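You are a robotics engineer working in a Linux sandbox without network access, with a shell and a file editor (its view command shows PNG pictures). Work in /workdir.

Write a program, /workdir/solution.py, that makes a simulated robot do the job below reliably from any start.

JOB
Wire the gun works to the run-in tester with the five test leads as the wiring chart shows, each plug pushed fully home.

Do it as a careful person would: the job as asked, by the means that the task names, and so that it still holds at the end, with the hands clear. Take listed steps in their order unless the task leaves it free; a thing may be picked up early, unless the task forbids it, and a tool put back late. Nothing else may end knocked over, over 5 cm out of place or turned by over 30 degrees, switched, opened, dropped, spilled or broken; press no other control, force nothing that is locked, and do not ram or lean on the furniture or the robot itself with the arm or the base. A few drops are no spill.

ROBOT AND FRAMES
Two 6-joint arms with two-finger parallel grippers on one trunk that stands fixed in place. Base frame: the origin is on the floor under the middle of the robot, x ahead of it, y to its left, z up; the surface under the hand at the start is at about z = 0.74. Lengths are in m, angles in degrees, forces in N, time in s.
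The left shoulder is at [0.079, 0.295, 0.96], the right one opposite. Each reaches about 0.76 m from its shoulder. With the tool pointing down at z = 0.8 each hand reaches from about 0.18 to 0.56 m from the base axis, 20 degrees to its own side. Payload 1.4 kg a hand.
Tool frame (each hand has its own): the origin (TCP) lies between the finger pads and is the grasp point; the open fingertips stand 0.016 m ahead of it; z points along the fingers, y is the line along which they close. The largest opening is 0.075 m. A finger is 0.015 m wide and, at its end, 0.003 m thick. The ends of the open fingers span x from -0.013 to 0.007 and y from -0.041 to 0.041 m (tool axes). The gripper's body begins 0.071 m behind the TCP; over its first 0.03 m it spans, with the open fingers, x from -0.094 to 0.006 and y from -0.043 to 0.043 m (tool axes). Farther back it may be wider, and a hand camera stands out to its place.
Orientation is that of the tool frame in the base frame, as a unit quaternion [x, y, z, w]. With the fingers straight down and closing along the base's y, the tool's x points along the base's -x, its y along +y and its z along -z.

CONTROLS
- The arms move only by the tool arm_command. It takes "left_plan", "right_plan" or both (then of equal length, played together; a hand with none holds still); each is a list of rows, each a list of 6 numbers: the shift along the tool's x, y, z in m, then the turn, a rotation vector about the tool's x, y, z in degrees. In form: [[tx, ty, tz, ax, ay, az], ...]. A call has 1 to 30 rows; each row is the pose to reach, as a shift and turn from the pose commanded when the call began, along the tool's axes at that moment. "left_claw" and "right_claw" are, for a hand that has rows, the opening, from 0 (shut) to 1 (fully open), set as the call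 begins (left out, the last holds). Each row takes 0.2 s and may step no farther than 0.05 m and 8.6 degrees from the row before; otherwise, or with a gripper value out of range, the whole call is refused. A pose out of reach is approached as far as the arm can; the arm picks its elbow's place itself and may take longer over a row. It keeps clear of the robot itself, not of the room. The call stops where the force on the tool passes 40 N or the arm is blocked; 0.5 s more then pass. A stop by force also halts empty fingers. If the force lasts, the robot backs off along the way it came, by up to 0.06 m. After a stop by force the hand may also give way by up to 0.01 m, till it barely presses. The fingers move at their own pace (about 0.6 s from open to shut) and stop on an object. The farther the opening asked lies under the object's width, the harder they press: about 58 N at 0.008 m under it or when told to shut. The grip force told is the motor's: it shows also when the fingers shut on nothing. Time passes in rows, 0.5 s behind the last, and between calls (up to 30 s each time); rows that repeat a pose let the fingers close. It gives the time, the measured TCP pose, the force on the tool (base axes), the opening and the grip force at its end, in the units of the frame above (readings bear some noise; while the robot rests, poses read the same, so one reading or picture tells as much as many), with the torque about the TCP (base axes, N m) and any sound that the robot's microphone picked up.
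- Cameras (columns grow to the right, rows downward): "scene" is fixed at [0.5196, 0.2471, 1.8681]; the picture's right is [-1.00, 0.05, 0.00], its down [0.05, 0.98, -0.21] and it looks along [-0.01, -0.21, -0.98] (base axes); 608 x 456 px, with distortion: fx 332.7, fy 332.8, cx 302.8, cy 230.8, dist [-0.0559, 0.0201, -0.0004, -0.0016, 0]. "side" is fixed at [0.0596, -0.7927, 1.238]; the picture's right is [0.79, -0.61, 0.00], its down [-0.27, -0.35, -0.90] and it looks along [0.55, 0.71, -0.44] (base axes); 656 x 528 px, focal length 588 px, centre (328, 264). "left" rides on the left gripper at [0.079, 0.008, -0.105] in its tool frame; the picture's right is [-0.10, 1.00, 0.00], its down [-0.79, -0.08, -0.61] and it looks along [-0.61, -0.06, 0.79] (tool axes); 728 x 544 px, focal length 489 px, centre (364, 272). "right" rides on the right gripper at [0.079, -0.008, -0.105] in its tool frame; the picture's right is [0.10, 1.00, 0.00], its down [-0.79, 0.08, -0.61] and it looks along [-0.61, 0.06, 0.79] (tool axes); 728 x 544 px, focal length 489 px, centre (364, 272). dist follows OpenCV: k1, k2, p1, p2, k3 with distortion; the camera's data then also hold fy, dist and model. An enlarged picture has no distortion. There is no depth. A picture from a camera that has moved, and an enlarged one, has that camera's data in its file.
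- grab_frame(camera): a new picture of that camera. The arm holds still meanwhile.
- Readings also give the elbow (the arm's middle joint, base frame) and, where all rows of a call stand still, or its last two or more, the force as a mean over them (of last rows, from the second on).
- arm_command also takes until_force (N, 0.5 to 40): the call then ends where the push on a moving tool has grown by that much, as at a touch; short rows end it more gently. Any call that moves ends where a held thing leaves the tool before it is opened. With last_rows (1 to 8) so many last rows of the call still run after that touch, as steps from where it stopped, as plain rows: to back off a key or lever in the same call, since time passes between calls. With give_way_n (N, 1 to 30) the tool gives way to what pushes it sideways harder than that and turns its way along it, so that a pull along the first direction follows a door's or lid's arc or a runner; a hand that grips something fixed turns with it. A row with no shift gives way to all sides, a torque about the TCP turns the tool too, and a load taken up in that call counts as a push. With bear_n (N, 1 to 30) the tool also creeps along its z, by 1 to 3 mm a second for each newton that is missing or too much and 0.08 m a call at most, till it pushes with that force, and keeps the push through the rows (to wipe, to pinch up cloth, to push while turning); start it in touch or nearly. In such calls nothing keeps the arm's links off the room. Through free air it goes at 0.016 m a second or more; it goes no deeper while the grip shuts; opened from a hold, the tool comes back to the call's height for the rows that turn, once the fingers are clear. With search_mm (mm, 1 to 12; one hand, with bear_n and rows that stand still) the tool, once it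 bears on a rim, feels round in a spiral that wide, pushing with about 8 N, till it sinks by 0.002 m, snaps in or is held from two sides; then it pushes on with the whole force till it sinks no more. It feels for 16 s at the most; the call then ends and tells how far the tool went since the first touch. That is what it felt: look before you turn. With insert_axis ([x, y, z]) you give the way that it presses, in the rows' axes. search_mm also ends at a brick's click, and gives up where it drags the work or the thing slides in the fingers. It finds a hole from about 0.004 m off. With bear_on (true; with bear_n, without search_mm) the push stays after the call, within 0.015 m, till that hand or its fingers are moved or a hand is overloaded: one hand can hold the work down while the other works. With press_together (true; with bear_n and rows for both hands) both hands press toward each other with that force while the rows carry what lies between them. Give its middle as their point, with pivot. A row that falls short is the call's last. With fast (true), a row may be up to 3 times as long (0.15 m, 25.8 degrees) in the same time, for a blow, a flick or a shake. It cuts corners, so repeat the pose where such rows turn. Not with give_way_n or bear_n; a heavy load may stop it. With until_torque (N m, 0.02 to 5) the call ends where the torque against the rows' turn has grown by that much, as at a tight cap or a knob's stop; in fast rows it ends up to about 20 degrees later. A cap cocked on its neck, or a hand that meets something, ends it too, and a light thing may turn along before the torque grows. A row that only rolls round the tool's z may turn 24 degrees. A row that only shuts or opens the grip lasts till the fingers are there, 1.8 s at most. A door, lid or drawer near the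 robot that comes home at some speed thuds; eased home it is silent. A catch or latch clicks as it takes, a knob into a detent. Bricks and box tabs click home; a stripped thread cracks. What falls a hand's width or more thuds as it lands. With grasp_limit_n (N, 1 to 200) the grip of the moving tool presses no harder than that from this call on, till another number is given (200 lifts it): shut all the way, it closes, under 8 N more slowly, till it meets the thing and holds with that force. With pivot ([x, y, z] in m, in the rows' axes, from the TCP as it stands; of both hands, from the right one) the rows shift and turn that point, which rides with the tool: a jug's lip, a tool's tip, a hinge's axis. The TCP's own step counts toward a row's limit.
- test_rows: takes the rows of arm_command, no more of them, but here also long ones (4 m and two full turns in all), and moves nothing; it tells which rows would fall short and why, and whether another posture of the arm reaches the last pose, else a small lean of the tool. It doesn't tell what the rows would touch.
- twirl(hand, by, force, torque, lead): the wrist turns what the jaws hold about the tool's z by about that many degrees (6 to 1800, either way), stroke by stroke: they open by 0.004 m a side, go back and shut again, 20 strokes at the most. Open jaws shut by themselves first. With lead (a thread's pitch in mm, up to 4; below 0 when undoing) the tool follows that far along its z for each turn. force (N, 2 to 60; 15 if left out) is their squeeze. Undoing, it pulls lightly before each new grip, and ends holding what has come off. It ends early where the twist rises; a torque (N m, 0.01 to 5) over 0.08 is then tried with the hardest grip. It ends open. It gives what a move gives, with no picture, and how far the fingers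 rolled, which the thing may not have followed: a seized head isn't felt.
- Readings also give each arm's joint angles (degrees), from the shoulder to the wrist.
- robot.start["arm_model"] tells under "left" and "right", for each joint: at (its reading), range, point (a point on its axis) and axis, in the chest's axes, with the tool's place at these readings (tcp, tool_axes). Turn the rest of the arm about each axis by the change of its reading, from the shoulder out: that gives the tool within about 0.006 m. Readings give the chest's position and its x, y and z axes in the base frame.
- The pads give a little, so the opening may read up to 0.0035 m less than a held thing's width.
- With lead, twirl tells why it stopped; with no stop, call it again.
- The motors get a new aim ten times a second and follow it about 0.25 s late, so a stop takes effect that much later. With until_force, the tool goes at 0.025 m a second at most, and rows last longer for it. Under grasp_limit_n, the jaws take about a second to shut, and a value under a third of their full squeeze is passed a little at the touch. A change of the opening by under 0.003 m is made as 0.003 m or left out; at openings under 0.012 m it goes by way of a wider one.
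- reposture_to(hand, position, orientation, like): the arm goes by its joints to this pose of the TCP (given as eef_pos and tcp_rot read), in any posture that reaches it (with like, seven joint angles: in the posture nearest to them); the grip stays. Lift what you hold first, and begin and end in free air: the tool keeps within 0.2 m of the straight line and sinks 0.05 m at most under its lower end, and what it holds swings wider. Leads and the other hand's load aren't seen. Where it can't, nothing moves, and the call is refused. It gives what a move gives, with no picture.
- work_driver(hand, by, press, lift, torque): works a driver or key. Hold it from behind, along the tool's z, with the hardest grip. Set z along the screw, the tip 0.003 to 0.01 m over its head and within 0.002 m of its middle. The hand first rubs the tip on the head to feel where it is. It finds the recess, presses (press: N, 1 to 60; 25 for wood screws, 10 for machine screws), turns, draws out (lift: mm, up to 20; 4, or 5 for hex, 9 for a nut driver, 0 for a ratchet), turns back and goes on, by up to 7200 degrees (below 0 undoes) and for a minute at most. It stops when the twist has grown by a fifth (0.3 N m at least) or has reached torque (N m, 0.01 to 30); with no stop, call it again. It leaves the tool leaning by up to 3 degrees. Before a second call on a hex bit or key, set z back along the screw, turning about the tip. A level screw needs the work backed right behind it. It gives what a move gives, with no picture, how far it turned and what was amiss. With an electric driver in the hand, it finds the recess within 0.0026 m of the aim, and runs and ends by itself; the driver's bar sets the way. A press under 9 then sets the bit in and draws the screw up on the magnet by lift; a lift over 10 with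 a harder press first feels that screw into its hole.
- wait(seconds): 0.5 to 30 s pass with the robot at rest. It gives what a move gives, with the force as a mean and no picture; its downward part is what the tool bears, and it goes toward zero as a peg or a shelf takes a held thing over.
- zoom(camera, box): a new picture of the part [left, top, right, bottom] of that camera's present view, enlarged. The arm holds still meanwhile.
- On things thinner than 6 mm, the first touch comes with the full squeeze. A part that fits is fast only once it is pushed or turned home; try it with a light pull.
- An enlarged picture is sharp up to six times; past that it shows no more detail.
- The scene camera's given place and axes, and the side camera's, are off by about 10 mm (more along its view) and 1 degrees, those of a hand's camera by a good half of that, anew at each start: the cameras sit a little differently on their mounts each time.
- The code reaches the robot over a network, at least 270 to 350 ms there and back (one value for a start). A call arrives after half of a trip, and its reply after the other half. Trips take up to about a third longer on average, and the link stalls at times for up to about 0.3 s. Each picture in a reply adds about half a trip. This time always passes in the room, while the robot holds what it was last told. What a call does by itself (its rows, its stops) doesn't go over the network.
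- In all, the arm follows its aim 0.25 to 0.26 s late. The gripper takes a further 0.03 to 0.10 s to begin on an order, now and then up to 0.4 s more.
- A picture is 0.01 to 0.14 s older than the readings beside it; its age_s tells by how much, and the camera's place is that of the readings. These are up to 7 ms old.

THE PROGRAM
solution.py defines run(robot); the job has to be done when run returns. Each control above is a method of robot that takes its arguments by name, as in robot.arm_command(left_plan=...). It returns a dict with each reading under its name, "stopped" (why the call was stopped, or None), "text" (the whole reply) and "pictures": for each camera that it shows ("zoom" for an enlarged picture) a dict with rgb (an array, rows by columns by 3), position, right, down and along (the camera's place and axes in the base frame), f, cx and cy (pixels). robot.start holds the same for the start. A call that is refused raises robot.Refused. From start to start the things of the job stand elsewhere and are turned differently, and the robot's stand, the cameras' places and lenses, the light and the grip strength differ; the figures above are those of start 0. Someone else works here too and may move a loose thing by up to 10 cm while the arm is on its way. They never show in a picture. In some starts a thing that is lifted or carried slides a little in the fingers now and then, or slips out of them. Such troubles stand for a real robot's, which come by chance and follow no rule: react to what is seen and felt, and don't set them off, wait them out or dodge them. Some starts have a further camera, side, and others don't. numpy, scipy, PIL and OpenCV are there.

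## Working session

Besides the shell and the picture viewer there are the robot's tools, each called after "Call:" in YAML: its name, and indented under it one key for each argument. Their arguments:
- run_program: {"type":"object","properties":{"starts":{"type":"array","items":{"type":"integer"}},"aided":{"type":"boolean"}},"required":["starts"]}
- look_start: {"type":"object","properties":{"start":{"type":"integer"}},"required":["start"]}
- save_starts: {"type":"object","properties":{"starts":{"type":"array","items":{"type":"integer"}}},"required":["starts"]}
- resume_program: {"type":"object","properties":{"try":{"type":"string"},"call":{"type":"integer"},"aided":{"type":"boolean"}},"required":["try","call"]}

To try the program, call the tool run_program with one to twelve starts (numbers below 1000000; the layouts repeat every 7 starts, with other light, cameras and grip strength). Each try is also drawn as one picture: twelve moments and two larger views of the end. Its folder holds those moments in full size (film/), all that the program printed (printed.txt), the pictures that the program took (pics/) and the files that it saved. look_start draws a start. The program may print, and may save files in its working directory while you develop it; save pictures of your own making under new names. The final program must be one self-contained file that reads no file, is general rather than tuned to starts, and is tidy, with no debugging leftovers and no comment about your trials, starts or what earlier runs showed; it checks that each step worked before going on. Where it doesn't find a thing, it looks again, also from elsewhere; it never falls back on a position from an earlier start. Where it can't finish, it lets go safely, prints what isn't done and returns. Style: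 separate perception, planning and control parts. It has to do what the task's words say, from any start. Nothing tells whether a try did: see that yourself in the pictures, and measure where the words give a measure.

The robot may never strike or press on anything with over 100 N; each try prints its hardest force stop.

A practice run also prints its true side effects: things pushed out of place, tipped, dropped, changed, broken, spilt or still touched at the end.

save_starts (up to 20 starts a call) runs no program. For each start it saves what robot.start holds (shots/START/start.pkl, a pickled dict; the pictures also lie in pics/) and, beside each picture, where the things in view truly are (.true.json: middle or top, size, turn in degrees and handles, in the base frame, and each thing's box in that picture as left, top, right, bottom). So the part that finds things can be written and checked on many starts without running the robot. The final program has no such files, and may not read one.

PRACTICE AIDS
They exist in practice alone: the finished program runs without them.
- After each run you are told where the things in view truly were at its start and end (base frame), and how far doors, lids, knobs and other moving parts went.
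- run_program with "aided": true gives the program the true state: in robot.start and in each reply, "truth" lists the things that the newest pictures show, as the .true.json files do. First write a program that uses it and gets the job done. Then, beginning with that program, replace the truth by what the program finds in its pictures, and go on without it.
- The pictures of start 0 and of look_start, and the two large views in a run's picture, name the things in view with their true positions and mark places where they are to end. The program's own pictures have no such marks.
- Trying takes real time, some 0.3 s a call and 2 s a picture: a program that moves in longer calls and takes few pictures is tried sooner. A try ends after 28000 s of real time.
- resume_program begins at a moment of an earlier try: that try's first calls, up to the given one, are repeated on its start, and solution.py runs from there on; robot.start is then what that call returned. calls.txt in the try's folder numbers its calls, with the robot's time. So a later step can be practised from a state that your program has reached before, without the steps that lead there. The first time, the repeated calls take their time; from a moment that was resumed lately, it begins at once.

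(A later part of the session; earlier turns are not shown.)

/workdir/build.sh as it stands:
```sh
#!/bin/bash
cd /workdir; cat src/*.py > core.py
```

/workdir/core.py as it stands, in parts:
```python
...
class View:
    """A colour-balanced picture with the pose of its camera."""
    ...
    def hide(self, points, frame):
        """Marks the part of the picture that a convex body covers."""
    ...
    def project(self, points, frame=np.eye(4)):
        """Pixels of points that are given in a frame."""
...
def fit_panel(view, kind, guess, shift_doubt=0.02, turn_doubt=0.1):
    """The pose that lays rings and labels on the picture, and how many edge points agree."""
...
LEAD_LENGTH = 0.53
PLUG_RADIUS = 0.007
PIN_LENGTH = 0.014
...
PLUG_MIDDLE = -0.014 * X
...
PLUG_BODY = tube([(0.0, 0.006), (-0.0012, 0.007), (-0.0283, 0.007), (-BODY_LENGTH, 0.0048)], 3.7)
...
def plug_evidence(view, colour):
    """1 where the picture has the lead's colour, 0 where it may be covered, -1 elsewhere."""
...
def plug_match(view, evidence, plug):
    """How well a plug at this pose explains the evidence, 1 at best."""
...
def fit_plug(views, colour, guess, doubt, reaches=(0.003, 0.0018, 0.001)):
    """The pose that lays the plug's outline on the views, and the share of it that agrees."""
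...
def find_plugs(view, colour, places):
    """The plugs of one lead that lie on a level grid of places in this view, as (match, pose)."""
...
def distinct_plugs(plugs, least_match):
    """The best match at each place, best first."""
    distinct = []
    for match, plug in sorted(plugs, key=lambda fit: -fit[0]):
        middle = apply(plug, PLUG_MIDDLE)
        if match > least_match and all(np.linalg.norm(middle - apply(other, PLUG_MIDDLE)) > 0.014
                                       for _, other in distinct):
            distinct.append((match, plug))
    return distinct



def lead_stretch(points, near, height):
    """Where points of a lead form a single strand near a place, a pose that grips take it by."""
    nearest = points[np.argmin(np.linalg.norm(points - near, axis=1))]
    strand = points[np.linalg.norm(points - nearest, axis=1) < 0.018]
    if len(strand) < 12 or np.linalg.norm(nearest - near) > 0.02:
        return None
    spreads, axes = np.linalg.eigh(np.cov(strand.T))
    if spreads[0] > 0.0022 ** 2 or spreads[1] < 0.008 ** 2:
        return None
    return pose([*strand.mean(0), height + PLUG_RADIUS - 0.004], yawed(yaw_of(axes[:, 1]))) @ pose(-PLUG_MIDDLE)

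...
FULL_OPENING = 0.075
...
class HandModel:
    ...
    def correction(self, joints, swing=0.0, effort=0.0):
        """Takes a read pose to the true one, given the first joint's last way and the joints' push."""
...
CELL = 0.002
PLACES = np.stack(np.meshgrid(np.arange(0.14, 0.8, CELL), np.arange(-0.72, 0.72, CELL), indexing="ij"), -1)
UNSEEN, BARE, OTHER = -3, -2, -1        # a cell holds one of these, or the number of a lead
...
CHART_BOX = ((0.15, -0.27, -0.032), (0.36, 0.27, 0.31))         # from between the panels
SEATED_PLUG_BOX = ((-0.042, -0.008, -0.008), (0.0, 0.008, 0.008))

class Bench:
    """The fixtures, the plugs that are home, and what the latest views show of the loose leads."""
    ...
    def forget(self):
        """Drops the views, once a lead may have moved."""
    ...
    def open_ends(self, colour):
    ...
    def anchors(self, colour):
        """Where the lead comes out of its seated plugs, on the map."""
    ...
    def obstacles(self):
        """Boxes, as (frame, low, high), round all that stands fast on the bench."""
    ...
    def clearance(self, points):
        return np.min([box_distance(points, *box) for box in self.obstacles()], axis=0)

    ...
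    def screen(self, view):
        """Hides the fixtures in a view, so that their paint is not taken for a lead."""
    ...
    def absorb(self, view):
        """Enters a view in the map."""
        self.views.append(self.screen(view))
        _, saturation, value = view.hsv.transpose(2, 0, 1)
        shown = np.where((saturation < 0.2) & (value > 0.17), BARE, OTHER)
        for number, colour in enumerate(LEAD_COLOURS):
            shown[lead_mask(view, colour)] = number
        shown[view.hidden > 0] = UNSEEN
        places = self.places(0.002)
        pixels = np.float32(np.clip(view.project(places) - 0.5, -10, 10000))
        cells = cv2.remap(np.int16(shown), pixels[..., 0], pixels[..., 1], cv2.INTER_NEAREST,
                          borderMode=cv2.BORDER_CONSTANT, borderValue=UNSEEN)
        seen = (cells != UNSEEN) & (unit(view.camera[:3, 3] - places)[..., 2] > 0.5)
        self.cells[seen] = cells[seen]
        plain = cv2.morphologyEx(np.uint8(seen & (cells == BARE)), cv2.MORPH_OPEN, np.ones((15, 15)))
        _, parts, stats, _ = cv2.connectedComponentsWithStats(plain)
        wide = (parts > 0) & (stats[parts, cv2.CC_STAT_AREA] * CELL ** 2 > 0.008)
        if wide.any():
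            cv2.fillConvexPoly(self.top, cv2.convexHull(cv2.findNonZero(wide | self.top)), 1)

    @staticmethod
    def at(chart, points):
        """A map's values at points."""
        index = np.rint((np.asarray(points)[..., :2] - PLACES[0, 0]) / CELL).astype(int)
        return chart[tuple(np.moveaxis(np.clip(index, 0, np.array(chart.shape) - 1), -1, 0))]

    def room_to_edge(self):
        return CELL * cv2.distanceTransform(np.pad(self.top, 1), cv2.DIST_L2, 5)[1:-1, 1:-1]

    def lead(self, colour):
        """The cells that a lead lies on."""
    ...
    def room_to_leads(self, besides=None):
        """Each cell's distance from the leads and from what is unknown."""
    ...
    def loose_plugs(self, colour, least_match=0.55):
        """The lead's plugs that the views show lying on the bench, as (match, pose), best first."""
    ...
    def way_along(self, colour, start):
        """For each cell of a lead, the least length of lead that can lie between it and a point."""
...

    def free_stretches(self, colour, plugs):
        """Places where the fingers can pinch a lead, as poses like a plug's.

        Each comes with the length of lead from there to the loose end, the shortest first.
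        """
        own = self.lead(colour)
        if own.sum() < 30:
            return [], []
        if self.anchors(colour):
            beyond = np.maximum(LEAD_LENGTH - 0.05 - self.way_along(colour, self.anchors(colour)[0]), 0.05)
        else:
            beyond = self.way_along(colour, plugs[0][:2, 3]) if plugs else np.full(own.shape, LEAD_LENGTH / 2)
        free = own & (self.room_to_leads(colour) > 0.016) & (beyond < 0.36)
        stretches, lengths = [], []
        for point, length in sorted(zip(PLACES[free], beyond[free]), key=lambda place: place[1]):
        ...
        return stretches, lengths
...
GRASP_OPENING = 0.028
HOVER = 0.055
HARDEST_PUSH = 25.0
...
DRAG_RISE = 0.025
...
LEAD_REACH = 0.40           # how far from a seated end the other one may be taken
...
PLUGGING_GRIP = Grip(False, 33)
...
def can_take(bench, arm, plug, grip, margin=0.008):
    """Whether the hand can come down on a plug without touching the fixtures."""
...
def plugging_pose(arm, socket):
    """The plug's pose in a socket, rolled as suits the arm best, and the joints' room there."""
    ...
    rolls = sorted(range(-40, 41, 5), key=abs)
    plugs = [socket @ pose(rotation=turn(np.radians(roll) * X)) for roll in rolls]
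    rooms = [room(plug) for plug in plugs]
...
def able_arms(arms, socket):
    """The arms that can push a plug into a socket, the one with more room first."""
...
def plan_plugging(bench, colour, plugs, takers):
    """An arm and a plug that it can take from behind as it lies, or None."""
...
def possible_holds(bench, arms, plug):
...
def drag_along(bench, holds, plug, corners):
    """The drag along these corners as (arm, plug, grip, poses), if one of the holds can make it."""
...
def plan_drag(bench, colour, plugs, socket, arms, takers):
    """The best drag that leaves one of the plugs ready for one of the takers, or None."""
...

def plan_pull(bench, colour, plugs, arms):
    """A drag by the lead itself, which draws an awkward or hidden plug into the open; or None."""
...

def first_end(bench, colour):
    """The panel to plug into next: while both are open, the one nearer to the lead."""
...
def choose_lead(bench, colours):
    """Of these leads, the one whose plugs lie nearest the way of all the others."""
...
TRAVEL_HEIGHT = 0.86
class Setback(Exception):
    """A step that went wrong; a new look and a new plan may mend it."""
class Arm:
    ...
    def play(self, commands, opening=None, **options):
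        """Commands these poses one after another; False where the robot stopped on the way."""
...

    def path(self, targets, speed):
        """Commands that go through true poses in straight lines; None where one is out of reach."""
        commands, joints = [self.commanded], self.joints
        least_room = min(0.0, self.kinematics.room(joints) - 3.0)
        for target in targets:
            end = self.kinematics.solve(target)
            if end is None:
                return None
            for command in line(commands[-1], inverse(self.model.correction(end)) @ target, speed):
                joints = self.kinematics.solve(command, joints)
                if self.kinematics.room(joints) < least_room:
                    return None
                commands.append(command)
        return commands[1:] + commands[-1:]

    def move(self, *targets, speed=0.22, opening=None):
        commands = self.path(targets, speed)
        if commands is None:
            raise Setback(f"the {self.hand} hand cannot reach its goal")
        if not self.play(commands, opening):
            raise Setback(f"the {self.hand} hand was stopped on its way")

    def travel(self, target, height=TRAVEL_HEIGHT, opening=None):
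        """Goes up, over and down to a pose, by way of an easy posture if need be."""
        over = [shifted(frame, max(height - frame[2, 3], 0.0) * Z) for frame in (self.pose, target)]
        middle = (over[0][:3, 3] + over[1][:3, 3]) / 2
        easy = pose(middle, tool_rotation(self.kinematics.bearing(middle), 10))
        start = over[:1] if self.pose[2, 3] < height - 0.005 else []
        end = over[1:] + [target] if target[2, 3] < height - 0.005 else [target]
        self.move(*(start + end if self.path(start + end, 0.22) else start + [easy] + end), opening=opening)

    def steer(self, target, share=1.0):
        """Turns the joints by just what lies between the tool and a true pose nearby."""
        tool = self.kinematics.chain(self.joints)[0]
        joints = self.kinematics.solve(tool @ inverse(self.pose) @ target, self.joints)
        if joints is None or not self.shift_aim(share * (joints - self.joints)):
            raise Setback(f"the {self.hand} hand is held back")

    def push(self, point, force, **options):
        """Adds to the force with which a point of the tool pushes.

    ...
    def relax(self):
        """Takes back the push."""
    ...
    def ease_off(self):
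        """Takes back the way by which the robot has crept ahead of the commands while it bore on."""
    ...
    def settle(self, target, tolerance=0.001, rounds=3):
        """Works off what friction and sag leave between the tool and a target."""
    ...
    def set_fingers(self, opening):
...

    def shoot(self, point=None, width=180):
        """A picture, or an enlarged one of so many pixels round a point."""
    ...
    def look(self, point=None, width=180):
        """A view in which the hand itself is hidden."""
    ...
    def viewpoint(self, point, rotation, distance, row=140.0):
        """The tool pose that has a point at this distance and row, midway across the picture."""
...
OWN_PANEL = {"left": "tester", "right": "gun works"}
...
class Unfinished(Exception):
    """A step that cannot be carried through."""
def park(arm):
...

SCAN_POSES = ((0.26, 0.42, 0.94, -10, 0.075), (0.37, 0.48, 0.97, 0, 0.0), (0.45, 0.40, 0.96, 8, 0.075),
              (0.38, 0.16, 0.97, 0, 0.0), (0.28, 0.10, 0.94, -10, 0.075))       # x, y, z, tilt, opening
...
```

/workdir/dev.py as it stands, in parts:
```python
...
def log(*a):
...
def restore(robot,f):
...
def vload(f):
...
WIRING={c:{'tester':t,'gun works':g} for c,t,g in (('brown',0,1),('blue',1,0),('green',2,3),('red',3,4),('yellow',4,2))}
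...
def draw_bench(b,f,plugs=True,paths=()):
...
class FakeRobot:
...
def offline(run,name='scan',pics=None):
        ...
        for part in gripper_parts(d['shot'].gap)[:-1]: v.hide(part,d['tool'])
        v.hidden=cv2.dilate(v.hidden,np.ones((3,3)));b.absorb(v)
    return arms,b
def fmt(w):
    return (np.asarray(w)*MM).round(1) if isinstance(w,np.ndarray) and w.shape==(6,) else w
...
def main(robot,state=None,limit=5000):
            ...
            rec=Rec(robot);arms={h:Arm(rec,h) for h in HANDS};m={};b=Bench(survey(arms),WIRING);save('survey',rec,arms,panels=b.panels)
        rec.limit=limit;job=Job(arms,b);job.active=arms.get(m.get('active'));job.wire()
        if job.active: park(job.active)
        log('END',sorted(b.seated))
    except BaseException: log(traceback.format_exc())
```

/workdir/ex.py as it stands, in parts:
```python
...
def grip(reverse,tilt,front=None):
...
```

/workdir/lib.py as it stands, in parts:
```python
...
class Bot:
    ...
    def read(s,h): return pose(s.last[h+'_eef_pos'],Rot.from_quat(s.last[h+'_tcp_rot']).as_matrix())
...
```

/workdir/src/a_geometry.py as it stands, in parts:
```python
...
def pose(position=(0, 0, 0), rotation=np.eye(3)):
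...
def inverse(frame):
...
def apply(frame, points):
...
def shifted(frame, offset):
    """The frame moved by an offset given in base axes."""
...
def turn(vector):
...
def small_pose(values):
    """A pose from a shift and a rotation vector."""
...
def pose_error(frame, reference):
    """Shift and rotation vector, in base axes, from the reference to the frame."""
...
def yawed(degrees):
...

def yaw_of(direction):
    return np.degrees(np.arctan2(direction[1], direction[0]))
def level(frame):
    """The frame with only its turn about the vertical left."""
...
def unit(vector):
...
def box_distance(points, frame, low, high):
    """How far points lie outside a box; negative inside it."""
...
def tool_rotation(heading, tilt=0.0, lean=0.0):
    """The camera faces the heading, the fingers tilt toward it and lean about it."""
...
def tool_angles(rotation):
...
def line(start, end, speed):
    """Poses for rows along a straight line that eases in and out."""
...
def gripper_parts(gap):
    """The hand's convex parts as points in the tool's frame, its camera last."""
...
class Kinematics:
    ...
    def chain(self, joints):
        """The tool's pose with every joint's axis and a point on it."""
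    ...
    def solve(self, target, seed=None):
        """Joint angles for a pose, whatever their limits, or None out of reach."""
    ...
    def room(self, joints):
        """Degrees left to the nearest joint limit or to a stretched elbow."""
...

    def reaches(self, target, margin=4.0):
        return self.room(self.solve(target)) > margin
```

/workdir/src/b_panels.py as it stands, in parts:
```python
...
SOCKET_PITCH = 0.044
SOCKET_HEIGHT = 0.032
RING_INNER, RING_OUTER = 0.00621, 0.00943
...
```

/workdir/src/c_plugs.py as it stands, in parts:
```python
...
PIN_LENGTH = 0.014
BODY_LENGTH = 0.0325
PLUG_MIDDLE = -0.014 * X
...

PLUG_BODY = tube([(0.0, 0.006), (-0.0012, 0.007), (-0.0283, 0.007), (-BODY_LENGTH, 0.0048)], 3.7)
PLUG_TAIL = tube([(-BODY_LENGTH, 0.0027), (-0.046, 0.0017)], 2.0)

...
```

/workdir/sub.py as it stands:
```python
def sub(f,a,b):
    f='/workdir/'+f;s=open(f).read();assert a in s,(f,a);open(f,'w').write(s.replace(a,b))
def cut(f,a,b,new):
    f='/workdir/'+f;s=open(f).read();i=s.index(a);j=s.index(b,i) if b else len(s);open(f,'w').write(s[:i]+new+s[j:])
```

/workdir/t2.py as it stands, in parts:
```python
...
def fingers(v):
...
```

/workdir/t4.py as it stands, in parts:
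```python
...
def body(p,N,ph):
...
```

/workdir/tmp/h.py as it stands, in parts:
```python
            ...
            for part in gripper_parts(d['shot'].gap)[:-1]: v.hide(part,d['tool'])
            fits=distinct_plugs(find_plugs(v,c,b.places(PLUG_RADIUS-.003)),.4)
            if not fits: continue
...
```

View /workdir/tmp/a.png

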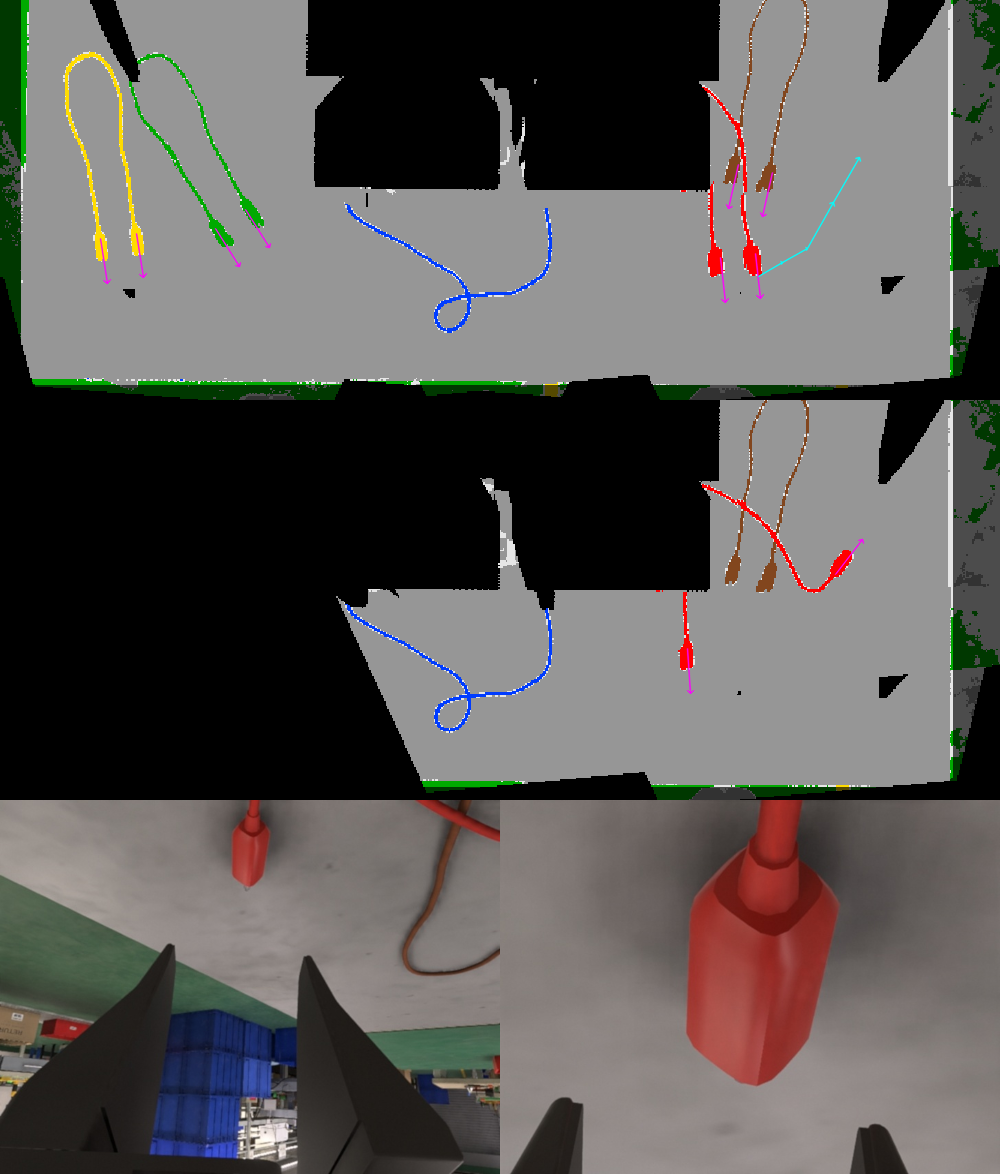

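```bash
cd /workdir && export OMP_NUM_THREADS=1 && python - <<'E'
from sub import *
sub('src/b_panels.py','SOCKET_HEIGHT = 0.032','SOCKET_HEIGHT = 0.036')
sub('src/c_plugs.py','BODY_LENGTH = 0.0325','BODY_LENGTH = 0.0332')
sub('src/c_plugs.py','[(0.0, 0.006), (-0.0012, 0.007), (-0.0283, 0.007), (-BODY_LENGTH, 0.0048)]','[(0.0, 0.00613), (-0.0012, 0.00715), (-0.0289, 0.00715), (-BODY_LENGTH, 0.0049)]')
sub('src/c_plugs.py','(-0.046, 0.0017)','(-0.047, 0.0017)')
s=open('src/e_bench.py').read().replace('-0.032)','-SOCKET_HEIGHT)');open('src/e_bench.py','w').write(s)
E
./build.sh; sed -i 's/PLUG_RADIUS-.003/PLUG_RADIUS/' tmp/h.py; python tmp/h.py | cut -c1-170 | grep -v array; grep -h -o "the arm was blocked.*" runs/019_start3/log.txt | head -2
```

```text
    dl29.7(0.9) pl28.8(0.9) pl29.1(0.9) pl29.0(0.9) pl28.9(0.9) pl28.9(0.9) pl29.0(0.9) dl27.6(0.9) pl28.3(0.9) dl29.7(0.9) pl24.1(0.5)
    dl29.5(0.9) dl28.3(0.9) pl28.7(0.9) dl29.9(0.9) pl29.4(0.9) dr30.1(0.9) dl30.2(0.9) pr28.0(0.9) dr28.5(0.9) pr27.6(0.9)
    dr28.8(0.8) pr27.5(0.9) pr27.6(0.9) dr28.7(0.8) pr27.7(0.9)
    dr29.3(0.9) pr29.3(0.8) dr27.1(0.8) pr27.7(0.9)
    dl29.3(0.9) dr29.8(0.9) pl28.5(0.9) dl28.1(0.9) pl28.3(0.9) dr29.0(0.9) pr27.5(0.9) dr27.2(0.9) pr26.9(0.9)
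    dl29.4(0.9) dl29.5(0.9)
    dl28.9(0.9) dl27.7(0.9) pl26.8(0.9) pl27.7(0.8) dl28.5(0.9) pl27.2(0.9) dr30.1(0.9) pr32.2(0.9) pr28.7(0.4) pr29.6(0.4) pr29.0(0.4) pr29.2(0.5) pr29.8(0.4) pr30.0(0.4
the arm was blocked; the commanded pose is now the measured one || heard: snap
```

```bash
cd /workdir && export OMP_NUM_THREADS=1 && cp -r src tmp/src_019 && python - <<'E'
from sub import *
# ---- kinematics
cut('src/a_geometry.py','    def reaches(self',None,'''    def reaches(self, target, margin=4.0):
        return self.room(self.solve(target)) > margin

    def follows(self, frames, joints, least_room):
        """Whether the arm can go through these poses, starting from these joint angles."""
        for frame in frames:
            joints = self.solve(frame, joints)
            if self.room(joints) < least_room:
                return False
        return True

    def sweep(self, start, end):
        """Poses for rows that turn all joints evenly from one set of angles to another."""
        count = int(np.abs(end - start).sum() / 7.0) + 2
        return [self.chain(start + (end - start) * share)[0] for share in np.arange(1, count + 1) / count]

''')
# ---- arm
cut('src/h_arm.py','    def path(self','    def steer(self','''    def path(self, targets, speed):
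        """Commands that go through true poses, straight if the joints allow; None out of reach."""
        kinematics, commands = self.kinematics, [self.commanded]
        joints = kinematics.solve(self.commanded, self.joints)
        joints = self.joints if joints is None else joints
        least_room = min(0.0, kinematics.room(joints) - 3.0)
        for target in targets:
            end = kinematics.solve(target)
            if end is not None:
                target = inverse(self.model.correction(end)) @ target
                end = kinematics.solve(target, end)
            if kinematics.room(end) < least_room:
                return None
            leg = line(commands[-1], target, speed)
            if not kinematics.follows(leg, joints, least_room):
                leg = kinematics.sweep(joints, end)
                if min(frame[2, 3] for frame in leg) < min(commands[-1][2, 3], target[2, 3]) - 0.012:
                    return None
            commands, joints = commands + leg, end
        return commands[1:] + commands[-1:]

    def move(self, *targets, speed=0.22, opening=None, **options):
        commands = self.path(targets, speed)
        if commands is None:
            raise Setback(f"the {self.hand} hand cannot reach its goal")
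        if not self.play(commands, opening, **options):
            raise Setback(f"the {self.hand} hand was stopped on its way")
        if np.linalg.norm(pose_error(self.read, self.commanded) * [1, 1, 1, 0.5, 0.5, 0.5]) > 0.01:
            self.commanded = self.read      # the robot has changed its command by itself

    def raised(self, frame, height=TRAVEL_HEIGHT):
        """The pose over a frame at a height, tilted if that is what it takes to get there."""
        over = shifted(frame, max(height - frame[2, 3], 0.0) * Z)
        options = [pose(over[:3, 3], tool_rotation(*(tool_angles(over[:3, :3]) + tilt * Y)))
                   for tilt in (0, -10, 10, -20, 20)]
        return next((option for option in options if self.kinematics.reaches(option, 2.0)), over)

    def travel(self, target, opening=None):
        """Goes up, over and down to a pose, by way of an easy posture if need be."""
        start = [self.raised(self.pose)] if self.pose[2, 3] < TRAVEL_HEIGHT - 0.005 else []
        end = [self.raised(target), target] if target[2, 3] < TRAVEL_HEIGHT - 0.005 else [target]
        middle = ((start or [self.pose])[0][:3, 3] + end[0][:3, 3]) / 2
        easy = pose(middle, tool_rotation(self.kinematics.bearing(middle)))
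        self.move(*(start + end if self.path(start + end, 0.22) else start + [easy] + end), opening=opening)

''')
# ---- bench
sub('src/e_bench.py','SEATED_PLUG_BOX = ((-0.042,','ROBOT_BOX = ((-0.3, -0.36, 0.0), (0.132, 0.36, 1.0))\nSEATED_PLUG_BOX = ((-0.05,')
sub('src/e_bench.py','''        return np.min([box_distance(points, *box) for box in self.obstacles()], axis=0)''',
'''        """How far points lie from the fixtures and from the robot's body."""
        return np.min([box_distance(points, *box) for box in [*self.obstacles(), (np.eye(4), *ROBOT_BOX)]], axis=0)''')
cut('src/e_bench.py','        plain = cv2.morph','    @staticmethod','''
    def outline_top(self):
        """Widens the bench top's outline to take in all large bare patches of the map."""
        plain = cv2.morphologyEx(np.uint8(self.cells == BARE), cv2.MORPH_OPEN, np.ones((15, 15)))
        _, parts, stats, _ = cv2.connectedComponentsWithStats(plain)
        wide = (parts > 0) & (stats[parts, cv2.CC_STAT_AREA] * CELL ** 2 > 0.008)
        wide &= cv2.blur(np.float32(wide), (121, 1), borderType=cv2.BORDER_CONSTANT) > 0.45
        if wide.any():
            cv2.fillConvexPoly(self.top, cv2.convexHull(cv2.findNonZero(wide | self.top)), 1)

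''')
cut('src/e_bench.py','    def free_stretches(self',None,'''    def way_from(self, colour, plug):
        """For each cell, the length of lead from a loose plug, as far as its strand can be followed."""
        near = cv2.GaussianBlur(np.float32(self.lead(colour)), (0, 0), 1.0)
        place, heading = apply(plug, -0.04 * X)[:2], yaw_of(-plug[:, 0])
        way = np.full(near.shape, np.inf)
        for length in np.arange(0.045, LEAD_LENGTH / 2, 0.005):
            bends = np.arange(-30, 31, 5)
            ways = np.array([yawed(heading + bend)[:2, 0] for bend in bends])
            cover = self.at(near, place + np.arange(0.002, 0.024, 0.002)[:, None, None] * ways).mean(0)
            best = np.argmax(cover - 0.002 * np.abs(bends))
            if cover[best] < 0.08:
                break
            place, heading = place + 0.005 * ways[best], heading + bends[best]
            way[np.isinf(way) & (np.linalg.norm(PLACES - place, axis=-1) < 0.006)] = length
        return way

    def free_stretches(self, colour, plug):
        """Places where the fingers can pinch a lead, as poses like a plug's.

        Each comes with the length of lead from there to the loose end, the shortest first.
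        """
        own = self.lead(colour)
        if own.sum() < 30:
            return []
        beyond = np.full(own.shape, LEAD_LENGTH / 2)
        free = own & (self.room_to_leads(colour) > 0.014)
        for anchor in self.anchors(colour):
            beyond = np.maximum(LEAD_LENGTH - 0.05 - self.way_along(colour, anchor), 0.05)
            free &= np.linalg.norm(PLACES - anchor, axis=-1) > 0.05
        if plug is not None:
            beyond = np.minimum(beyond, self.way_from(colour, plug))
        free &= beyond < 0.36
        stretches = []
        for point, length in sorted(zip(PLACES[free], beyond[free]), key=lambda place: place[1]):
            stretch = lead_stretch(PLACES[own], point, self.height)
            if stretch is not None and all(np.linalg.norm(stretch[:3, 3] - other[:3, 3]) > 0.015
                                           for other, _ in stretches):
                stretches.append((stretch, length))
        return stretches
''')
sub('src/c_plugs.py','height + PLUG_RADIUS - 0.004]','height + PLUG_RADIUS - 0.002]')
sub('src/c_plugs.py','    return distinct\n\n\n\n','    return distinct\n\n\n')
# ---- survey
cut('src/i_survey.py','SCAN_POSES',None,'''SCAN_POSES = ((0.26, 0.42, 0.94, 0, -10, 0.075), (0.37, 0.48, 0.97, 0, 0, 0.0),     # x, y, z, heading,
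              (0.45, 0.40, 0.96, 0, 8, 0.075), (0.38, 0.16, 0.97, 0, 0, 0.0),       # tilt, opening
              (0.28, 0.10, 0.94, 0, -10, 0.075))
SEARCH_POSES = ((0.40, 0.03, 0.89, -15, 12, 0.075), (0.41, 0.19, 0.89, 15, 12, 0.075),
                (0.50, 0.30, 0.92, -40, 0, 0.075), (0.33, 0.30, 0.90, -60, -10, 0.075))


def scan(arm, bench, poses):
    """Looks over the arm's half of the bench from these poses."""
    for x, y, z, heading, tilt, opening in poses:
        target = pose([x, arm.side * y, z], tool_rotation(arm.side * heading, tilt))
        if arm.kinematics.reaches(target):
            arm.travel(target, opening=opening)
            bench.absorb(arm.look())
    if poses is SCAN_POSES:
        bench.outline_top()
    bench.scanned.add((arm.hand, poses))
''')
# ---- plan
cut('src/g_plan.py','def plan_pull','def first_end','''def plan_pull(bench, colour, plug, stretches, arms):
    """A drag by the lead itself, which draws an awkward or hidden plug into the open; or None."""
    x, y = np.meshgrid(np.arange(0.26, 0.56, 0.02), np.arange(-0.56, 0.57, 0.02))
    ends = np.c_[x.ravel(), y.ravel()]
    ends = ends[bench.at(bench.room_to_edge(), ends) > 0.04]
    to_leads = bench.room_to_leads(colour)
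    for stretch, beyond in stretches[:40]:
        holds = possible_holds(bench, arms, stretch)
        stuck = (stretch if plug is None else plug)[:2, 3]
        drawn = np.linalg.norm(ends - stuck, axis=1) - (0.0 if plug is None else beyond)
        landing = np.c_[ends + beyond * unit(stuck - ends), np.full(len(ends), stretch[2, 3])]
        worth = (np.minimum(drawn, 0.1) + np.minimum(bench.clearance(landing), 0.1)
                 + 2.0 * np.minimum(bench.at(to_leads, landing), 0.04)
                 - 0.1 * np.linalg.norm(ends - stretch[:2, 3], axis=1))
        worth[drawn < 0.04] = -np.inf
        for anchor in bench.anchors(colour):
            worth[np.linalg.norm(ends - anchor, axis=1) > LEAD_REACH + 0.04 - beyond] = -np.inf
        for i in np.argsort(-worth)[:100] if holds else []:
            plan = drag_along(bench, holds, stretch, [ends[i]]) if worth[i] > -np.inf else None
            if plan is not None:
                return plan
    return None


''')
E
cat > src/j_skills.py <<'E'

# =============================================================================
# Control: handling a plug
# =============================================================================

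FLAT_GAPS = (0.0105, 0.0145)        # the fingers' opening on a plug's sides
EDGE_GAPS = (0.0105, 0.0190)        # and on one that lies rolled onto an edge
FIRST_PUSH = 7.0
SNAG_FORCE = 14.0
PIN_TIP = pose(PIN_LENGTH * X)
AIM_OFFSETS = ((0, 0), (0, 0), (0, 0.0015), (0.0015, 0), (-0.0015, 0), (0, -0.0015))


def note(*words):
    pass


def rolled(plug, degrees):
    return plug @ pose(rotation=turn(np.radians(degrees) * X))


def sight_plug(arm, bench, colour, plug):
    """The lying plug's pose from a new look, which shows whether it is still there."""
    middle = apply(plug, PLUG_MIDDLE)
    places = bench.places(PLUG_RADIUS)
    row, column = np.rint((middle[:2] - PLACES[0, 0]) / CELL).astype(int)
    nearby = places[max(row - 35, 0):row + 36, max(column - 35, 0):column + 36]
    for _, seen in distinct_plugs(find_plugs(bench.screen(arm.look()), colour, nearby), 0.5):
        if np.linalg.norm(apply(seen, PLUG_MIDDLE) - middle) < 0.025:
            return seen
    raise Setback(f"the {colour} plug is no longer where it was")


def zoom_on_plug(arm, colour, guesses, doubt):
    """A plug's pose, close to one of the guesses, from an enlarged picture."""
    camera = View(arm.frame, arm.pose @ arm.model.mount, 1.0)
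    extent = np.ptp(camera.project(PLUG_BODY, guesses[0]), axis=0).max()
    view = arm.look(apply(guesses[0], PLUG_MIDDLE), max(1.35 * extent + 70, 170))
    seen, agreeing = max((fit_plug([view], colour, guess, doubt) for guess in guesses), key=lambda fit: fit[1])
    note("zoom", round(agreeing, 2), pose_error(inverse(guesses[0]) @ seen, np.eye(4)))
    if agreeing < 0.22:
        raise Setback(f"the {colour} plug cannot be made out")
    return seen


def locate_socket(arm, bench, colour, kind):
    """A socket's pose as the hand's camera sees it now."""
    known = bench.panels[kind]
    panel, agreeing = fit_panel(arm.look(), kind, known, 0.004, 0.02)
    note("panel", agreeing, pose_error(panel, known))
    if agreeing < 50:
        raise Setback(f"the {kind} cannot be made out")
    return panel @ inverse(known) @ bench.socket(colour, kind)


def measure_gap(arm, bench, colour, kind):
    """How far a plug stands out from its socket; None where the camera sees no plug there."""
    socket = locate_socket(arm, bench, colour, kind)
    view = arm.look(apply(socket, PLUG_MIDDLE), 200)
    evidence = plug_evidence(view, colour)
    plugs = [rolled(socket @ pose(-gap * X), roll) for gap in np.arange(0, 0.012, 0.002) for roll in range(-45, 45, 15)]
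    rough = max(plugs, key=lambda plug: plug_match(view, evidence, plug))
    plug, share = fit_plug([view], colour, rough, (0.003, 0.0003, 0.0003, 0.2, 0.02, 0.02))
    note("gap", 0, round(share, 2), round(plug_match(view, evidence, plug), 2), pose_error(inverse(socket) @ plug, np.eye(4)))
    return -(inverse(socket) @ plug)[0, 3] if share > 0.3 else None


class Handling:
    """One hand's work on one plug.

    While the plug is held, `hold` is its pose in the tool's frame, leaving out its `roll` about the pin.
    """

    def __init__(self, arm, bench, colour):
        self.arm, self.bench, self.colour = arm, bench, colour
        self.hold = self.origin = None
        self.roll, self.carried = 0.0, False

    @property
    def plug(self):
        return self.arm.pose @ self.hold

    def tool(self, plug):
        """The tool's pose that has the held plug at this pose."""
        return plug @ inverse(self.hold)

    def holds_plug(self):
        least, most = EDGE_GAPS if abs(self.roll) > 15 else FLAT_GAPS
        return least < self.arm.gap < most

    def check_hold(self):
        if not self.holds_plug():
            raise Setback(f"the {self.colour} plug is not properly between the fingers")

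    def take(self, plug, grip):
        """Comes down on a lying plug, looking again on the way, and shuts the fingers on it."""
        arm = self.arm
        arm.travel(shifted(level(plug) @ grip.tool, HOVER * Z), opening=0.05)
        plug = sight_plug(arm, self.bench, self.colour, plug)
        if not can_take(self.bench, arm, plug, grip, 0.002):
            raise Setback(f"the {self.colour} plug has moved out of reach")
        arm.move(shifted(level(plug) @ grip.tool, 0.025 * Z), opening=GRASP_OPENING)
        plug = zoom_on_plug(arm, self.colour, [rolled(plug, roll) for roll in (0, 22, -22, 45)],
                            (0.004, 0.004, 0.002, 0.15, 0.03, 0.05))
        arm.steer(shifted(level(plug) @ grip.tool, 0.007 * Z))
        arm.settle(level(plug) @ grip.tool, 0.0022)
        if grip is PLUGGING_GRIP:
            plug = zoom_on_plug(arm, self.colour, [plug], (0.002, 0.002, 0.001, 0.1, 0.02, 0.03))
            arm.settle(level(plug) @ grip.tool, 0.0028)
        self.origin = level(plug)
        self.grasp(plug, grip)

    def pinch(self, stretch, grip):
        """Comes down on a stretch of the lead and shuts the fingers on it, their tips on the bench."""
        arm = self.arm
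        arm.travel(shifted(stretch @ grip.tool, HOVER * Z), opening=0.05)
        self.bench.forget()
        self.bench.absorb(arm.look())
        points = PLACES[self.bench.lead(self.colour)]
        seen = lead_stretch(points, apply(stretch, PLUG_MIDDLE)[:2], self.bench.height) if len(points) else None
        if seen is None:
            raise Setback(f"the {self.colour} lead is no longer where it was")
        stretch = shifted(stretch, apply(seen, PLUG_MIDDLE) - apply(stretch, PLUG_MIDDLE))
        arm.move(shifted(stretch @ grip.tool, 0.02 * Z), opening=0.022)
        arm.steer(shifted(stretch @ grip.tool, 0.005 * Z))
        arm.steer(shifted(stretch @ grip.tool, -0.003 * Z))
        arm.set_fingers(0.0)
        self.hold, self.origin = inverse(grip.tool), stretch

    def grasp(self, plug, grip):
        """Shuts the fingers, which centre the plug and, unless they meet its edges, square it."""
        self.arm.set_fingers(0.0)
        off = pose_error(inverse(self.arm.pose @ inverse(grip.tool)) @ plug, np.eye(4))
        note("grasp", off)
        self.hold = inverse(grip.tool) @ small_pose(off * [1, 0, 1, 0, 1, 0])
        self.roll = np.degrees(off[3])
        self.check_hold()

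    def drag(self, poses):
        """Lifts the plug a little and draws it through these poses, unless its lead gets caught."""
        self.arm.move(shifted(self.arm.pose, DRAG_RISE * Z), *map(self.tool, poses), speed=0.2, until_force=SNAG_FORCE)

    def put_down(self):
        """Lays the plug on the bench below and leaves it there."""
        lying = level(self.plug)
        lying[2, 3] = self.origin[2, 3] + 0.001
        self.arm.move(self.tool(shifted(lying, 0.015 * Z)))
        self.arm.steer(self.tool(lying))
        self.arm.settle(self.tool(lying), 0.003, 1)
        self.let_go(HOVER * Z)
        return lying

    def let_go(self, way):
        self.hold = None
        self.arm.set_fingers(GRASP_OPENING)
        self.arm.move(shifted(self.arm.pose, way))

    def plug_in(self, kind):
        """Carries the plug round to its socket, guides the pin in and pushes it home."""
        arm = self.arm
        home, _ = plugging_pose(arm, self.bench.socket(self.colour, kind))
        self.measure_hold()
        self.carried = True
        arm.travel(self.tool(shifted(home @ pose(-0.06 * X), 0.012 * Z)))
        self.check_hold()
        arm.move(self.tool(shifted(home @ pose(-0.036 * X), 0.006 * Z)))
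        for offset in AIM_OFFSETS:
            self.approach(home, 0.015)
            self.check_hold()
            home = self.measure_home(kind, home)
            self.measure_hold()
            if self.enter(kind, shifted(home, [0, *offset])):
                self.press_home(home)
                return
        raise Setback(f"the {self.colour} plug would not go into the {kind}")

    def measure_hold(self):
        """Looks how the plug sits in the fingers."""
        rolls, roll_doubt = ((0.0,), 0.01) if self.arm.gap < FLAT_GAPS[1] else ((self.roll, 25, 45, -25), 0.1)
        seen = zoom_on_plug(self.arm, self.colour, [rolled(self.plug, roll) for roll in rolls],
                            (0.001, 0.0005, 0.001, roll_doubt, 0.02, 0.01))
        self.roll = np.degrees(pose_error(inverse(self.plug) @ seen, np.eye(4))[3])
        self.hold = inverse(self.arm.pose) @ rolled(seen, -self.roll)

    def measure_home(self, kind, home):
        """The plug's place in its socket as the hand's camera sees it now."""
        return pose(locate_socket(self.arm, self.bench, self.colour, kind)[:3, 3], home[:3, :3])

    def tip_error(self, home):
        """Where the pin's tip is from the socket's mouth, and how it is turned."""
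        return pose_error(self.plug @ PIN_TIP, home)

    def approach(self, home, distance):
        """Steps to this distance from the socket; gives how far aside the tip then is.

        The tip keeps to the camera's line of sight, along which a wrong distance does no harm.
        """
        axis, sight = home[:3, 0], home[:3, 3] - (self.arm.pose @ self.arm.model.mount)[:3, 3]
        sight /= sight @ axis
        self.arm.steer(self.tool(shifted(home, -distance * (sight if distance > 0 else axis)) @ inverse(PIN_TIP)))
        error = self.tip_error(home)[:3]
        note("tip", self.tip_error(home))
        return np.linalg.norm(error - (error @ axis) * sight)

    def enter(self, kind, home):
        """Puts the pin into its socket and tries it with a light push; True where it went in.

        The joints stick in very short steps, so a poor approach is begun again, not corrected.
        """
        arm, axis = self.arm, home[:3, 0]
        for runs_left in (3, 2, 1, 0):
            self.approach(home, 0.009)
            if self.approach(home, 0.003) < 0.0013 or not runs_left:
                break
            self.approach(home, 0.022)
            self.approach(home, 0.015)
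        self.approach(home, -0.003)
        arm.sounds = ""
        arm.push(apply(self.hold, PIN_LENGTH * X), FIRST_PUSH * axis)
        error = self.tip_error(self.measure_home(kind, home))
        note("entered", error)
        if error[:3] @ axis > 0.0025:
            return True
        arm.relax()
        arm.steer(shifted(arm.pose, -0.022 * axis))
        return False

    def press_home(self, home, pushing=FIRST_PUSH):
        """Pushes harder and harder until the plug snaps in, then lets go of it."""
        arm, axis = self.arm, home[:3, 0]
        for force in np.linspace(13.0, HARDEST_PUSH, 4):
            free = arm.push(apply(self.hold, PIN_LENGTH * X), (force - pushing) * axis, pace=1.0, rest=3,
                            bear_n=float(force), insert_axis=(arm.commanded[:3, :3].T @ axis).tolist())
            pushing = force if free else 0.0
            note("pressed", force, arm.sounds, self.tip_error(home))
            if "snap" in arm.sounds:
                break
        self.hold = None
        if free:
            arm.relax()
            arm.ease_off()
        arm.set_fingers(GRASP_OPENING)
        if free:
            arm.ease_off()
        arm.move(shifted(arm.pose, 0.05 * Z - 0.025 * axis))
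        arm.commanded = arm.read

    def push_again(self, kind, gap):
        """Takes hold of a plug that stands out of its socket and pushes it home."""
        arm = self.arm
        home, _ = plugging_pose(arm, self.bench.socket(self.colour, kind))
        arm.travel(shifted(home @ pose(-(gap + 0.02) * X) @ PLUGGING_GRIP.tool, 0.035 * Z), opening=GRASP_OPENING)
        home = self.measure_home(kind, home)
        plug = home @ pose(-gap * X)
        arm.steer(shifted(plug @ PLUGGING_GRIP.tool, 0.012 * Z - 0.008 * X))
        arm.settle(plug @ PLUGGING_GRIP.tool, 0.002)
        self.grasp(rolled(plug, 45), PLUGGING_GRIP)
        arm.sounds = ""
        self.press_home(home, 0.0)

    def give_up(self):
        """Lays down a plug that is still held, a carried one where it was taken from."""
        arm = self.arm
        arm.relax()
        held = self.hold is not None and self.origin is not None
        if held and self.carried and arm.gap > FLAT_GAPS[0]:
            arm.move(self.tool(self.plug @ pose(-0.03 * X)))
            arm.travel(self.tool(shifted(self.origin, DRAG_RISE * Z)))
            self.put_down()
        elif held and not self.carried and self.plug[2, 3] > self.origin[2, 3] + 0.008:
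            self.put_down()
        else:
            self.let_go(0.04 * Z - (0.02 * X if self.carried or self.origin is None else 0.0))
E
cat > src/k_job.py <<'E'


# =============================================================================
# Control: the job
# =============================================================================

MOST_STEPS = 9              # for one plug at a go
MOST_ROUNDS = 4
HOME_GAP = 0.002
SOCKET_VIEWS = ((0, 15), (25, 25), (-25, 25))       # heading from the arm's bearing, tilt


class Job:
    def __init__(self, arms, bench):
        self.arms, self.bench = arms, bench
        self.active = None
        self.tried = []

    def use(self, arm):
        """Parks the other arm, so that this one has the bench to itself."""
        if self.active not in (None, arm):
            park(self.active)
        self.active = arm
        return arm

    def look_round(self, poses=SCAN_POSES):
        """Scans, one by one, the halves of the bench that have not been seen since something moved."""
        for arm in sorted(self.arms.values(), key=lambda arm: arm is not self.active):
            if (arm.hand, poses) not in self.bench.scanned:
                scan(self.use(arm), self.bench, poses)
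                yield

    def glance(self, plug):
        """Looks at a plug that the active hand has just laid down."""
        arm, middle = self.active, apply(plug, PLUG_MIDDLE)
        bearing = arm.kinematics.bearing(middle)
        for heading, distance in product((np.clip(bearing, -30, 30), bearing), (0.28, 0.24)):
            target = arm.viewpoint(middle, tool_rotation(heading, 0), distance, 170)
            if arm.kinematics.reaches(target):
                arm.travel(target, opening=FULL_OPENING)
                self.bench.absorb(arm.look())
                return

    @contextmanager
    def handling(self, arm, colour):
        """A piece of work on a lead, which leaves things tidy where it goes wrong."""
        handling = Handling(self.use(arm), self.bench, colour)
        try:
            yield handling
        except Setback as setback:
            print(f"Trying again, as {setback}.")
            self.bench.forget()
            handling.give_up()

    def is_new(self, step, place, most=2):
        """Whether this kind of step is still worth a try at this place."""
        return sum(kind == step and np.linalg.norm(place[:2, 3] - at[:2, 3]) < 0.014 for kind, at in self.tried) < most

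    def plug_in(self, colour, arm, plug, kind):
        self.tried.append(("plug in", plug))
        with self.handling(arm, colour) as handling:
            handling.take(plug, PLUGGING_GRIP)
            self.bench.forget()
            handling.plug_in(kind)
            self.bench.seated.add((colour, kind))
            gap = measure_gap(arm, self.bench, colour, kind)
            if gap is None or gap > HOME_GAP:
                self.make_sure(colour, kind)

    def drag(self, colour, arm, plug, grip, poses):
        self.tried.append(("drag", plug))
        with self.handling(arm, colour) as handling:
            handling.take(plug, grip)
            self.bench.forget()
            handling.drag(poses)
            handling.check_hold()
            self.glance(handling.put_down())

    def pull(self, colour, arm, stretch, grip, poses):
        self.tried.append(("pull", stretch))
        with self.handling(arm, colour) as handling:
            handling.pinch(stretch, grip)
            self.bench.forget()
            handling.drag(poses)
            handling.put_down()

    def inspect(self, colour, kind):
        """How far a plug stands out from its socket; None where no view shows it there."""
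        arm = self.use(next(arm for hand, arm in self.arms.items() if OWN_PANEL[hand] == kind))
        middle = apply(self.bench.socket(colour, kind), PLUG_MIDDLE)
        for heading, tilt in SOCKET_VIEWS:
            rotation = tool_rotation(np.clip(arm.kinematics.bearing(middle), -30, 30) + heading, tilt)
            target = arm.viewpoint(middle, rotation, 0.22, 150)
            if arm.kinematics.reaches(target):
                arm.travel(target, opening=FULL_OPENING)
                gap = measure_gap(arm, self.bench, colour, kind)
                if gap is not None:
                    return gap
        return None

    def make_sure(self, colour, kind):
        """Looks whether a plug is fully home, and pushes it again if it stands out."""
        for pushes_left in (2, 1, 0):
            gap = self.inspect(colour, kind)
            if gap is None:
                self.bench.seated.discard((colour, kind))
                self.bench.forget()
                return False
            if gap < HOME_GAP or not pushes_left:
                return gap < HOME_GAP
            with self.handling(able_arms(self.arms.values(), self.bench.socket(colour, kind))[0], colour) as handling:
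                handling.push_again(kind, gap)

    def advance(self, colour, kind):
        """Takes the next step toward a socket, looking round as far as it takes to find one."""
        bench, arms = self.bench, list(self.arms.values())
        socket = bench.socket(colour, kind)
        takers = able_arms(arms, socket)
        for _ in chain([None], self.look_round(), self.look_round(SEARCH_POSES)):
            plugs = [plug for _, plug in bench.loose_plugs(colour)]
            if plan := plan_plugging(bench, colour, [plug for plug in plugs if self.is_new("plug in", plug)], takers):
                return self.plug_in(colour, *plan, kind)
            draggable = [plug for plug in plugs if self.is_new("drag", plug) and bench.scanned]
            if plan := plan_drag(bench, colour, draggable, socket, arms, takers):
                return self.drag(colour, *plan)
            if plugs and len(bench.scanned) > 1:
                break
        for plug in [*plugs, None]:
            stretches = [place for place in bench.free_stretches(colour, plug) if self.is_new("pull", place[0], 1)]
            if plan := plan_pull(bench, colour, plug, stretches, arms):
                return self.pull(colour, *plan)
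        raise Unfinished(f"no plug of the {colour} lead can be taken")

    def connect(self, colour):
        """Plugs in both ends of a lead."""
        while self.bench.open_ends(colour):
            kind = first_end(self.bench, colour)
            for _ in range(MOST_STEPS):
                self.advance(colour, kind)
                if (colour, kind) in self.bench.seated:
                    break
            else:
                raise Unfinished(f"the {colour} lead would not go into the {kind}")

    def connect_all(self):
        """Gives each lead with an open end one go."""
        bench = self.bench
        waiting = [colour for colour in bench.wiring if bench.open_ends(colour)]
        while waiting:
            begun = [colour for colour in waiting if bench.anchors(colour)]
            if not begun:
                list(self.look_round())
            colour = choose_lead(bench, begun or waiting)
            waiting.remove(colour)
            try:
                self.connect(colour)
            except Unfinished as reason:
                print(f"Left for later, as {reason}.")

    def wire(self):
        """Works and checks in rounds; gives the (colour, panel) of the plugs that are not home."""
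        bench = self.bench
        undone = ends = [(colour, kind) for kind in bench.panels for colour in
                         sorted(bench.wiring, key=lambda colour: bench.wiring[colour][kind])]
        for _ in range(MOST_ROUNDS):
            self.tried.clear()
            try:
                self.connect_all()
                undone = [end for end in ends if not (end in bench.seated and self.make_sure(*end))]
            except Setback as setback:
                print(f"Beginning anew, as {setback}.")
                bench.forget()
                self.active.withdraw()
            if not undone:
                break
        return undone
E
python - <<'E'
from sub import *
sub('src/h_arm.py','    def shoot(self','''    def withdraw(self):
        """Lets go of whatever is held and rises clear of the bench."""
        self.relax()
        self.set_fingers(max(self.gap, GRASP_OPENING))
        self.move(self.raised(self.pose))

    def shoot(self''')
sub('src/g_plan.py',"plugs = [socket @ pose(rotation=turn(np.radians(roll) * X)) for roll in rolls]","plugs = [rolled(socket, roll) for roll in rolls]")
sub('src/j_skills.py','''def rolled(plug, degrees):
    return plug @ pose(rotation=turn(np.radians(degrees) * X))


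''','')
sub('src/a_geometry.py','def yaw_of(','''def rolled(frame, degrees):
    """The frame turned about its own x axis."""
    return frame @ pose(rotation=turn(np.radians(degrees) * X))


def yaw_of(''')
sub('dev.py',"job.wire()\n","undone=job.wire()\n")
sub('dev.py',"log('END',sorted(b.seated))","log('END',undone)")
sub('dev.py',"b.absorb(v)\n    return","b.absorb(v)\n    b.outline_top()\n    return")
E
./build.sh; python -m pyflakes core.py 2>&1 | head; cat > tmp/pl2.py <<'E'
import sys;sys.path.insert(0,'/workdir')
from dev import *
def state_bench(run,call,n=10):
    L=open(f'runs/{run}/log.txt').read().split('\n');i=[k for k,l in enumerate(L) if f'STATE s{call} ' in l][0]
    pics=[int(l.split()[-1]) for l in L[:i] if 'picture' in l][-n:]
    rec,arms,m=restore(FakeRobot(),f'runs/{run}/s{call}.state');b=Bench(m['panels'],WIRING);b.seated=m['seated']
    for k in pics:
        v,d=vload(f'runs/{run}/p{k:03d}.pkl')
        for part in gripper_parts(d['shot'].gap)[:-1]: v.hide(part,d['tool'])
        v.hidden=cv2.dilate(v.hidden,np.ones((3,3)));b.absorb(v)
    b.outline_top();return list(arms.values()),b
if __name__=='__main__':
    arms,b=state_bench('019_start0',940);c='green'
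    plugs=[p for _,p in b.loose_plugs(c)];t=time.time()
    st=b.free_stretches(c,plugs[0]);print([(apply(s,PLUG_MIDDLE)[:2].round(2),round(l,2)) for s,l in st])
    plan=plan_pull(b,c,plugs[0],st,arms);print(time.time()-t,plan[0].hand,plan[2].tilt,plan[2].reverse)
    draw_bench(b,'tmp/a.png',True,[[plan[1][:3,3]]+[P[:3,3] for P in plan[3]]])
E
python tmp/pl2.py
```

```text
python3.13: No module named pyflakes
[(array([0.41, 0.18]), np.float64(0.06)), (array([0.39, 0.19]), np.float64(0.08)), (array([0.36, 0.2 ]), np.float64(0.11)), (array([0.35, 0.21]), np.float64(0.13)), (array([0.33, 0.22]), np.float64(0.14)), (array([0.32, 0.23]), np.float64(0.16)), (array([0.3 , 0.23]), np.float64(0.18)), (array([0.29, 0.24]), np.float64(0.19)), (array([0.28, 0.24]), np.float64(0.21)), (array([0.26, 0.25]), np.float64(0.23)), (array([0.24, 0.25]), np.float64(0.24)), (array([0.24, 0.18]), np.float64(0.27)), (array([0.25, 0.17]), np.float64(0.28))]
0.5607590675354004 left 33 True
```

View /workdir/tmp/a.png

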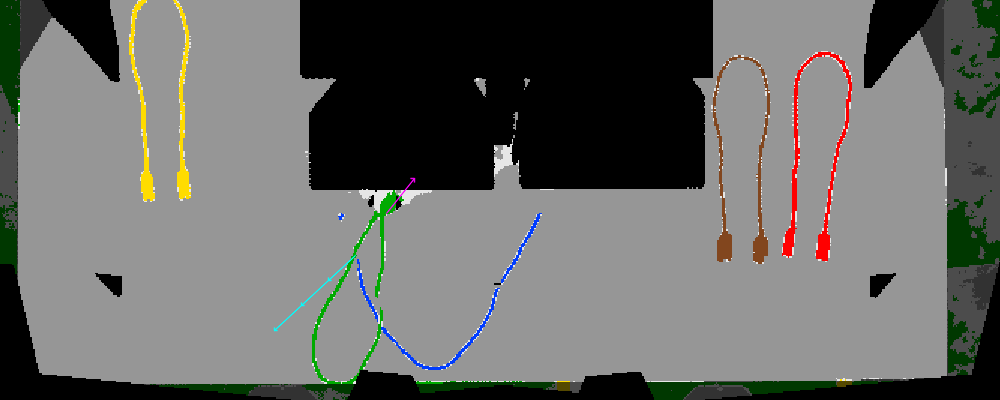

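```bash
cd /workdir && export OMP_NUM_THREADS=1 && python - <<'E'
from sub import *
sub('src/e_bench.py','''            free &= np.linalg.norm(PLACES - anchor, axis=-1) > 0.05
''','''        for anchor in chain(*map(self.anchors, self.wiring)):
            free &= np.linalg.norm(PLACES - anchor, axis=-1) > 0.065
''')
E
./build.sh; python tmp/pl2.py | tail -1; cat > solution.py <<'E'
import sys; sys.path.insert(0,'/workdir')
from dev import *
def run(robot): main(robot,None,1500)
E
python - <<'E'
import ast,builtins,symtable
src=open('/workdir/core.py').read()
import core
def walk(t):
    for s in t.get_symbols():
        if s.is_global() and s.is_referenced() and not hasattr(core,s.get_name()) and not hasattr(builtins,s.get_name()): print('undefined',t.get_name(),s.get_name())
    for c in t.get_children(): walk(c)
walk(symtable.symtable(src,'core','exec'))
E
```

```text
0.4931769371032715 left 3 True
undefined top tilt
undefined top reverse
```

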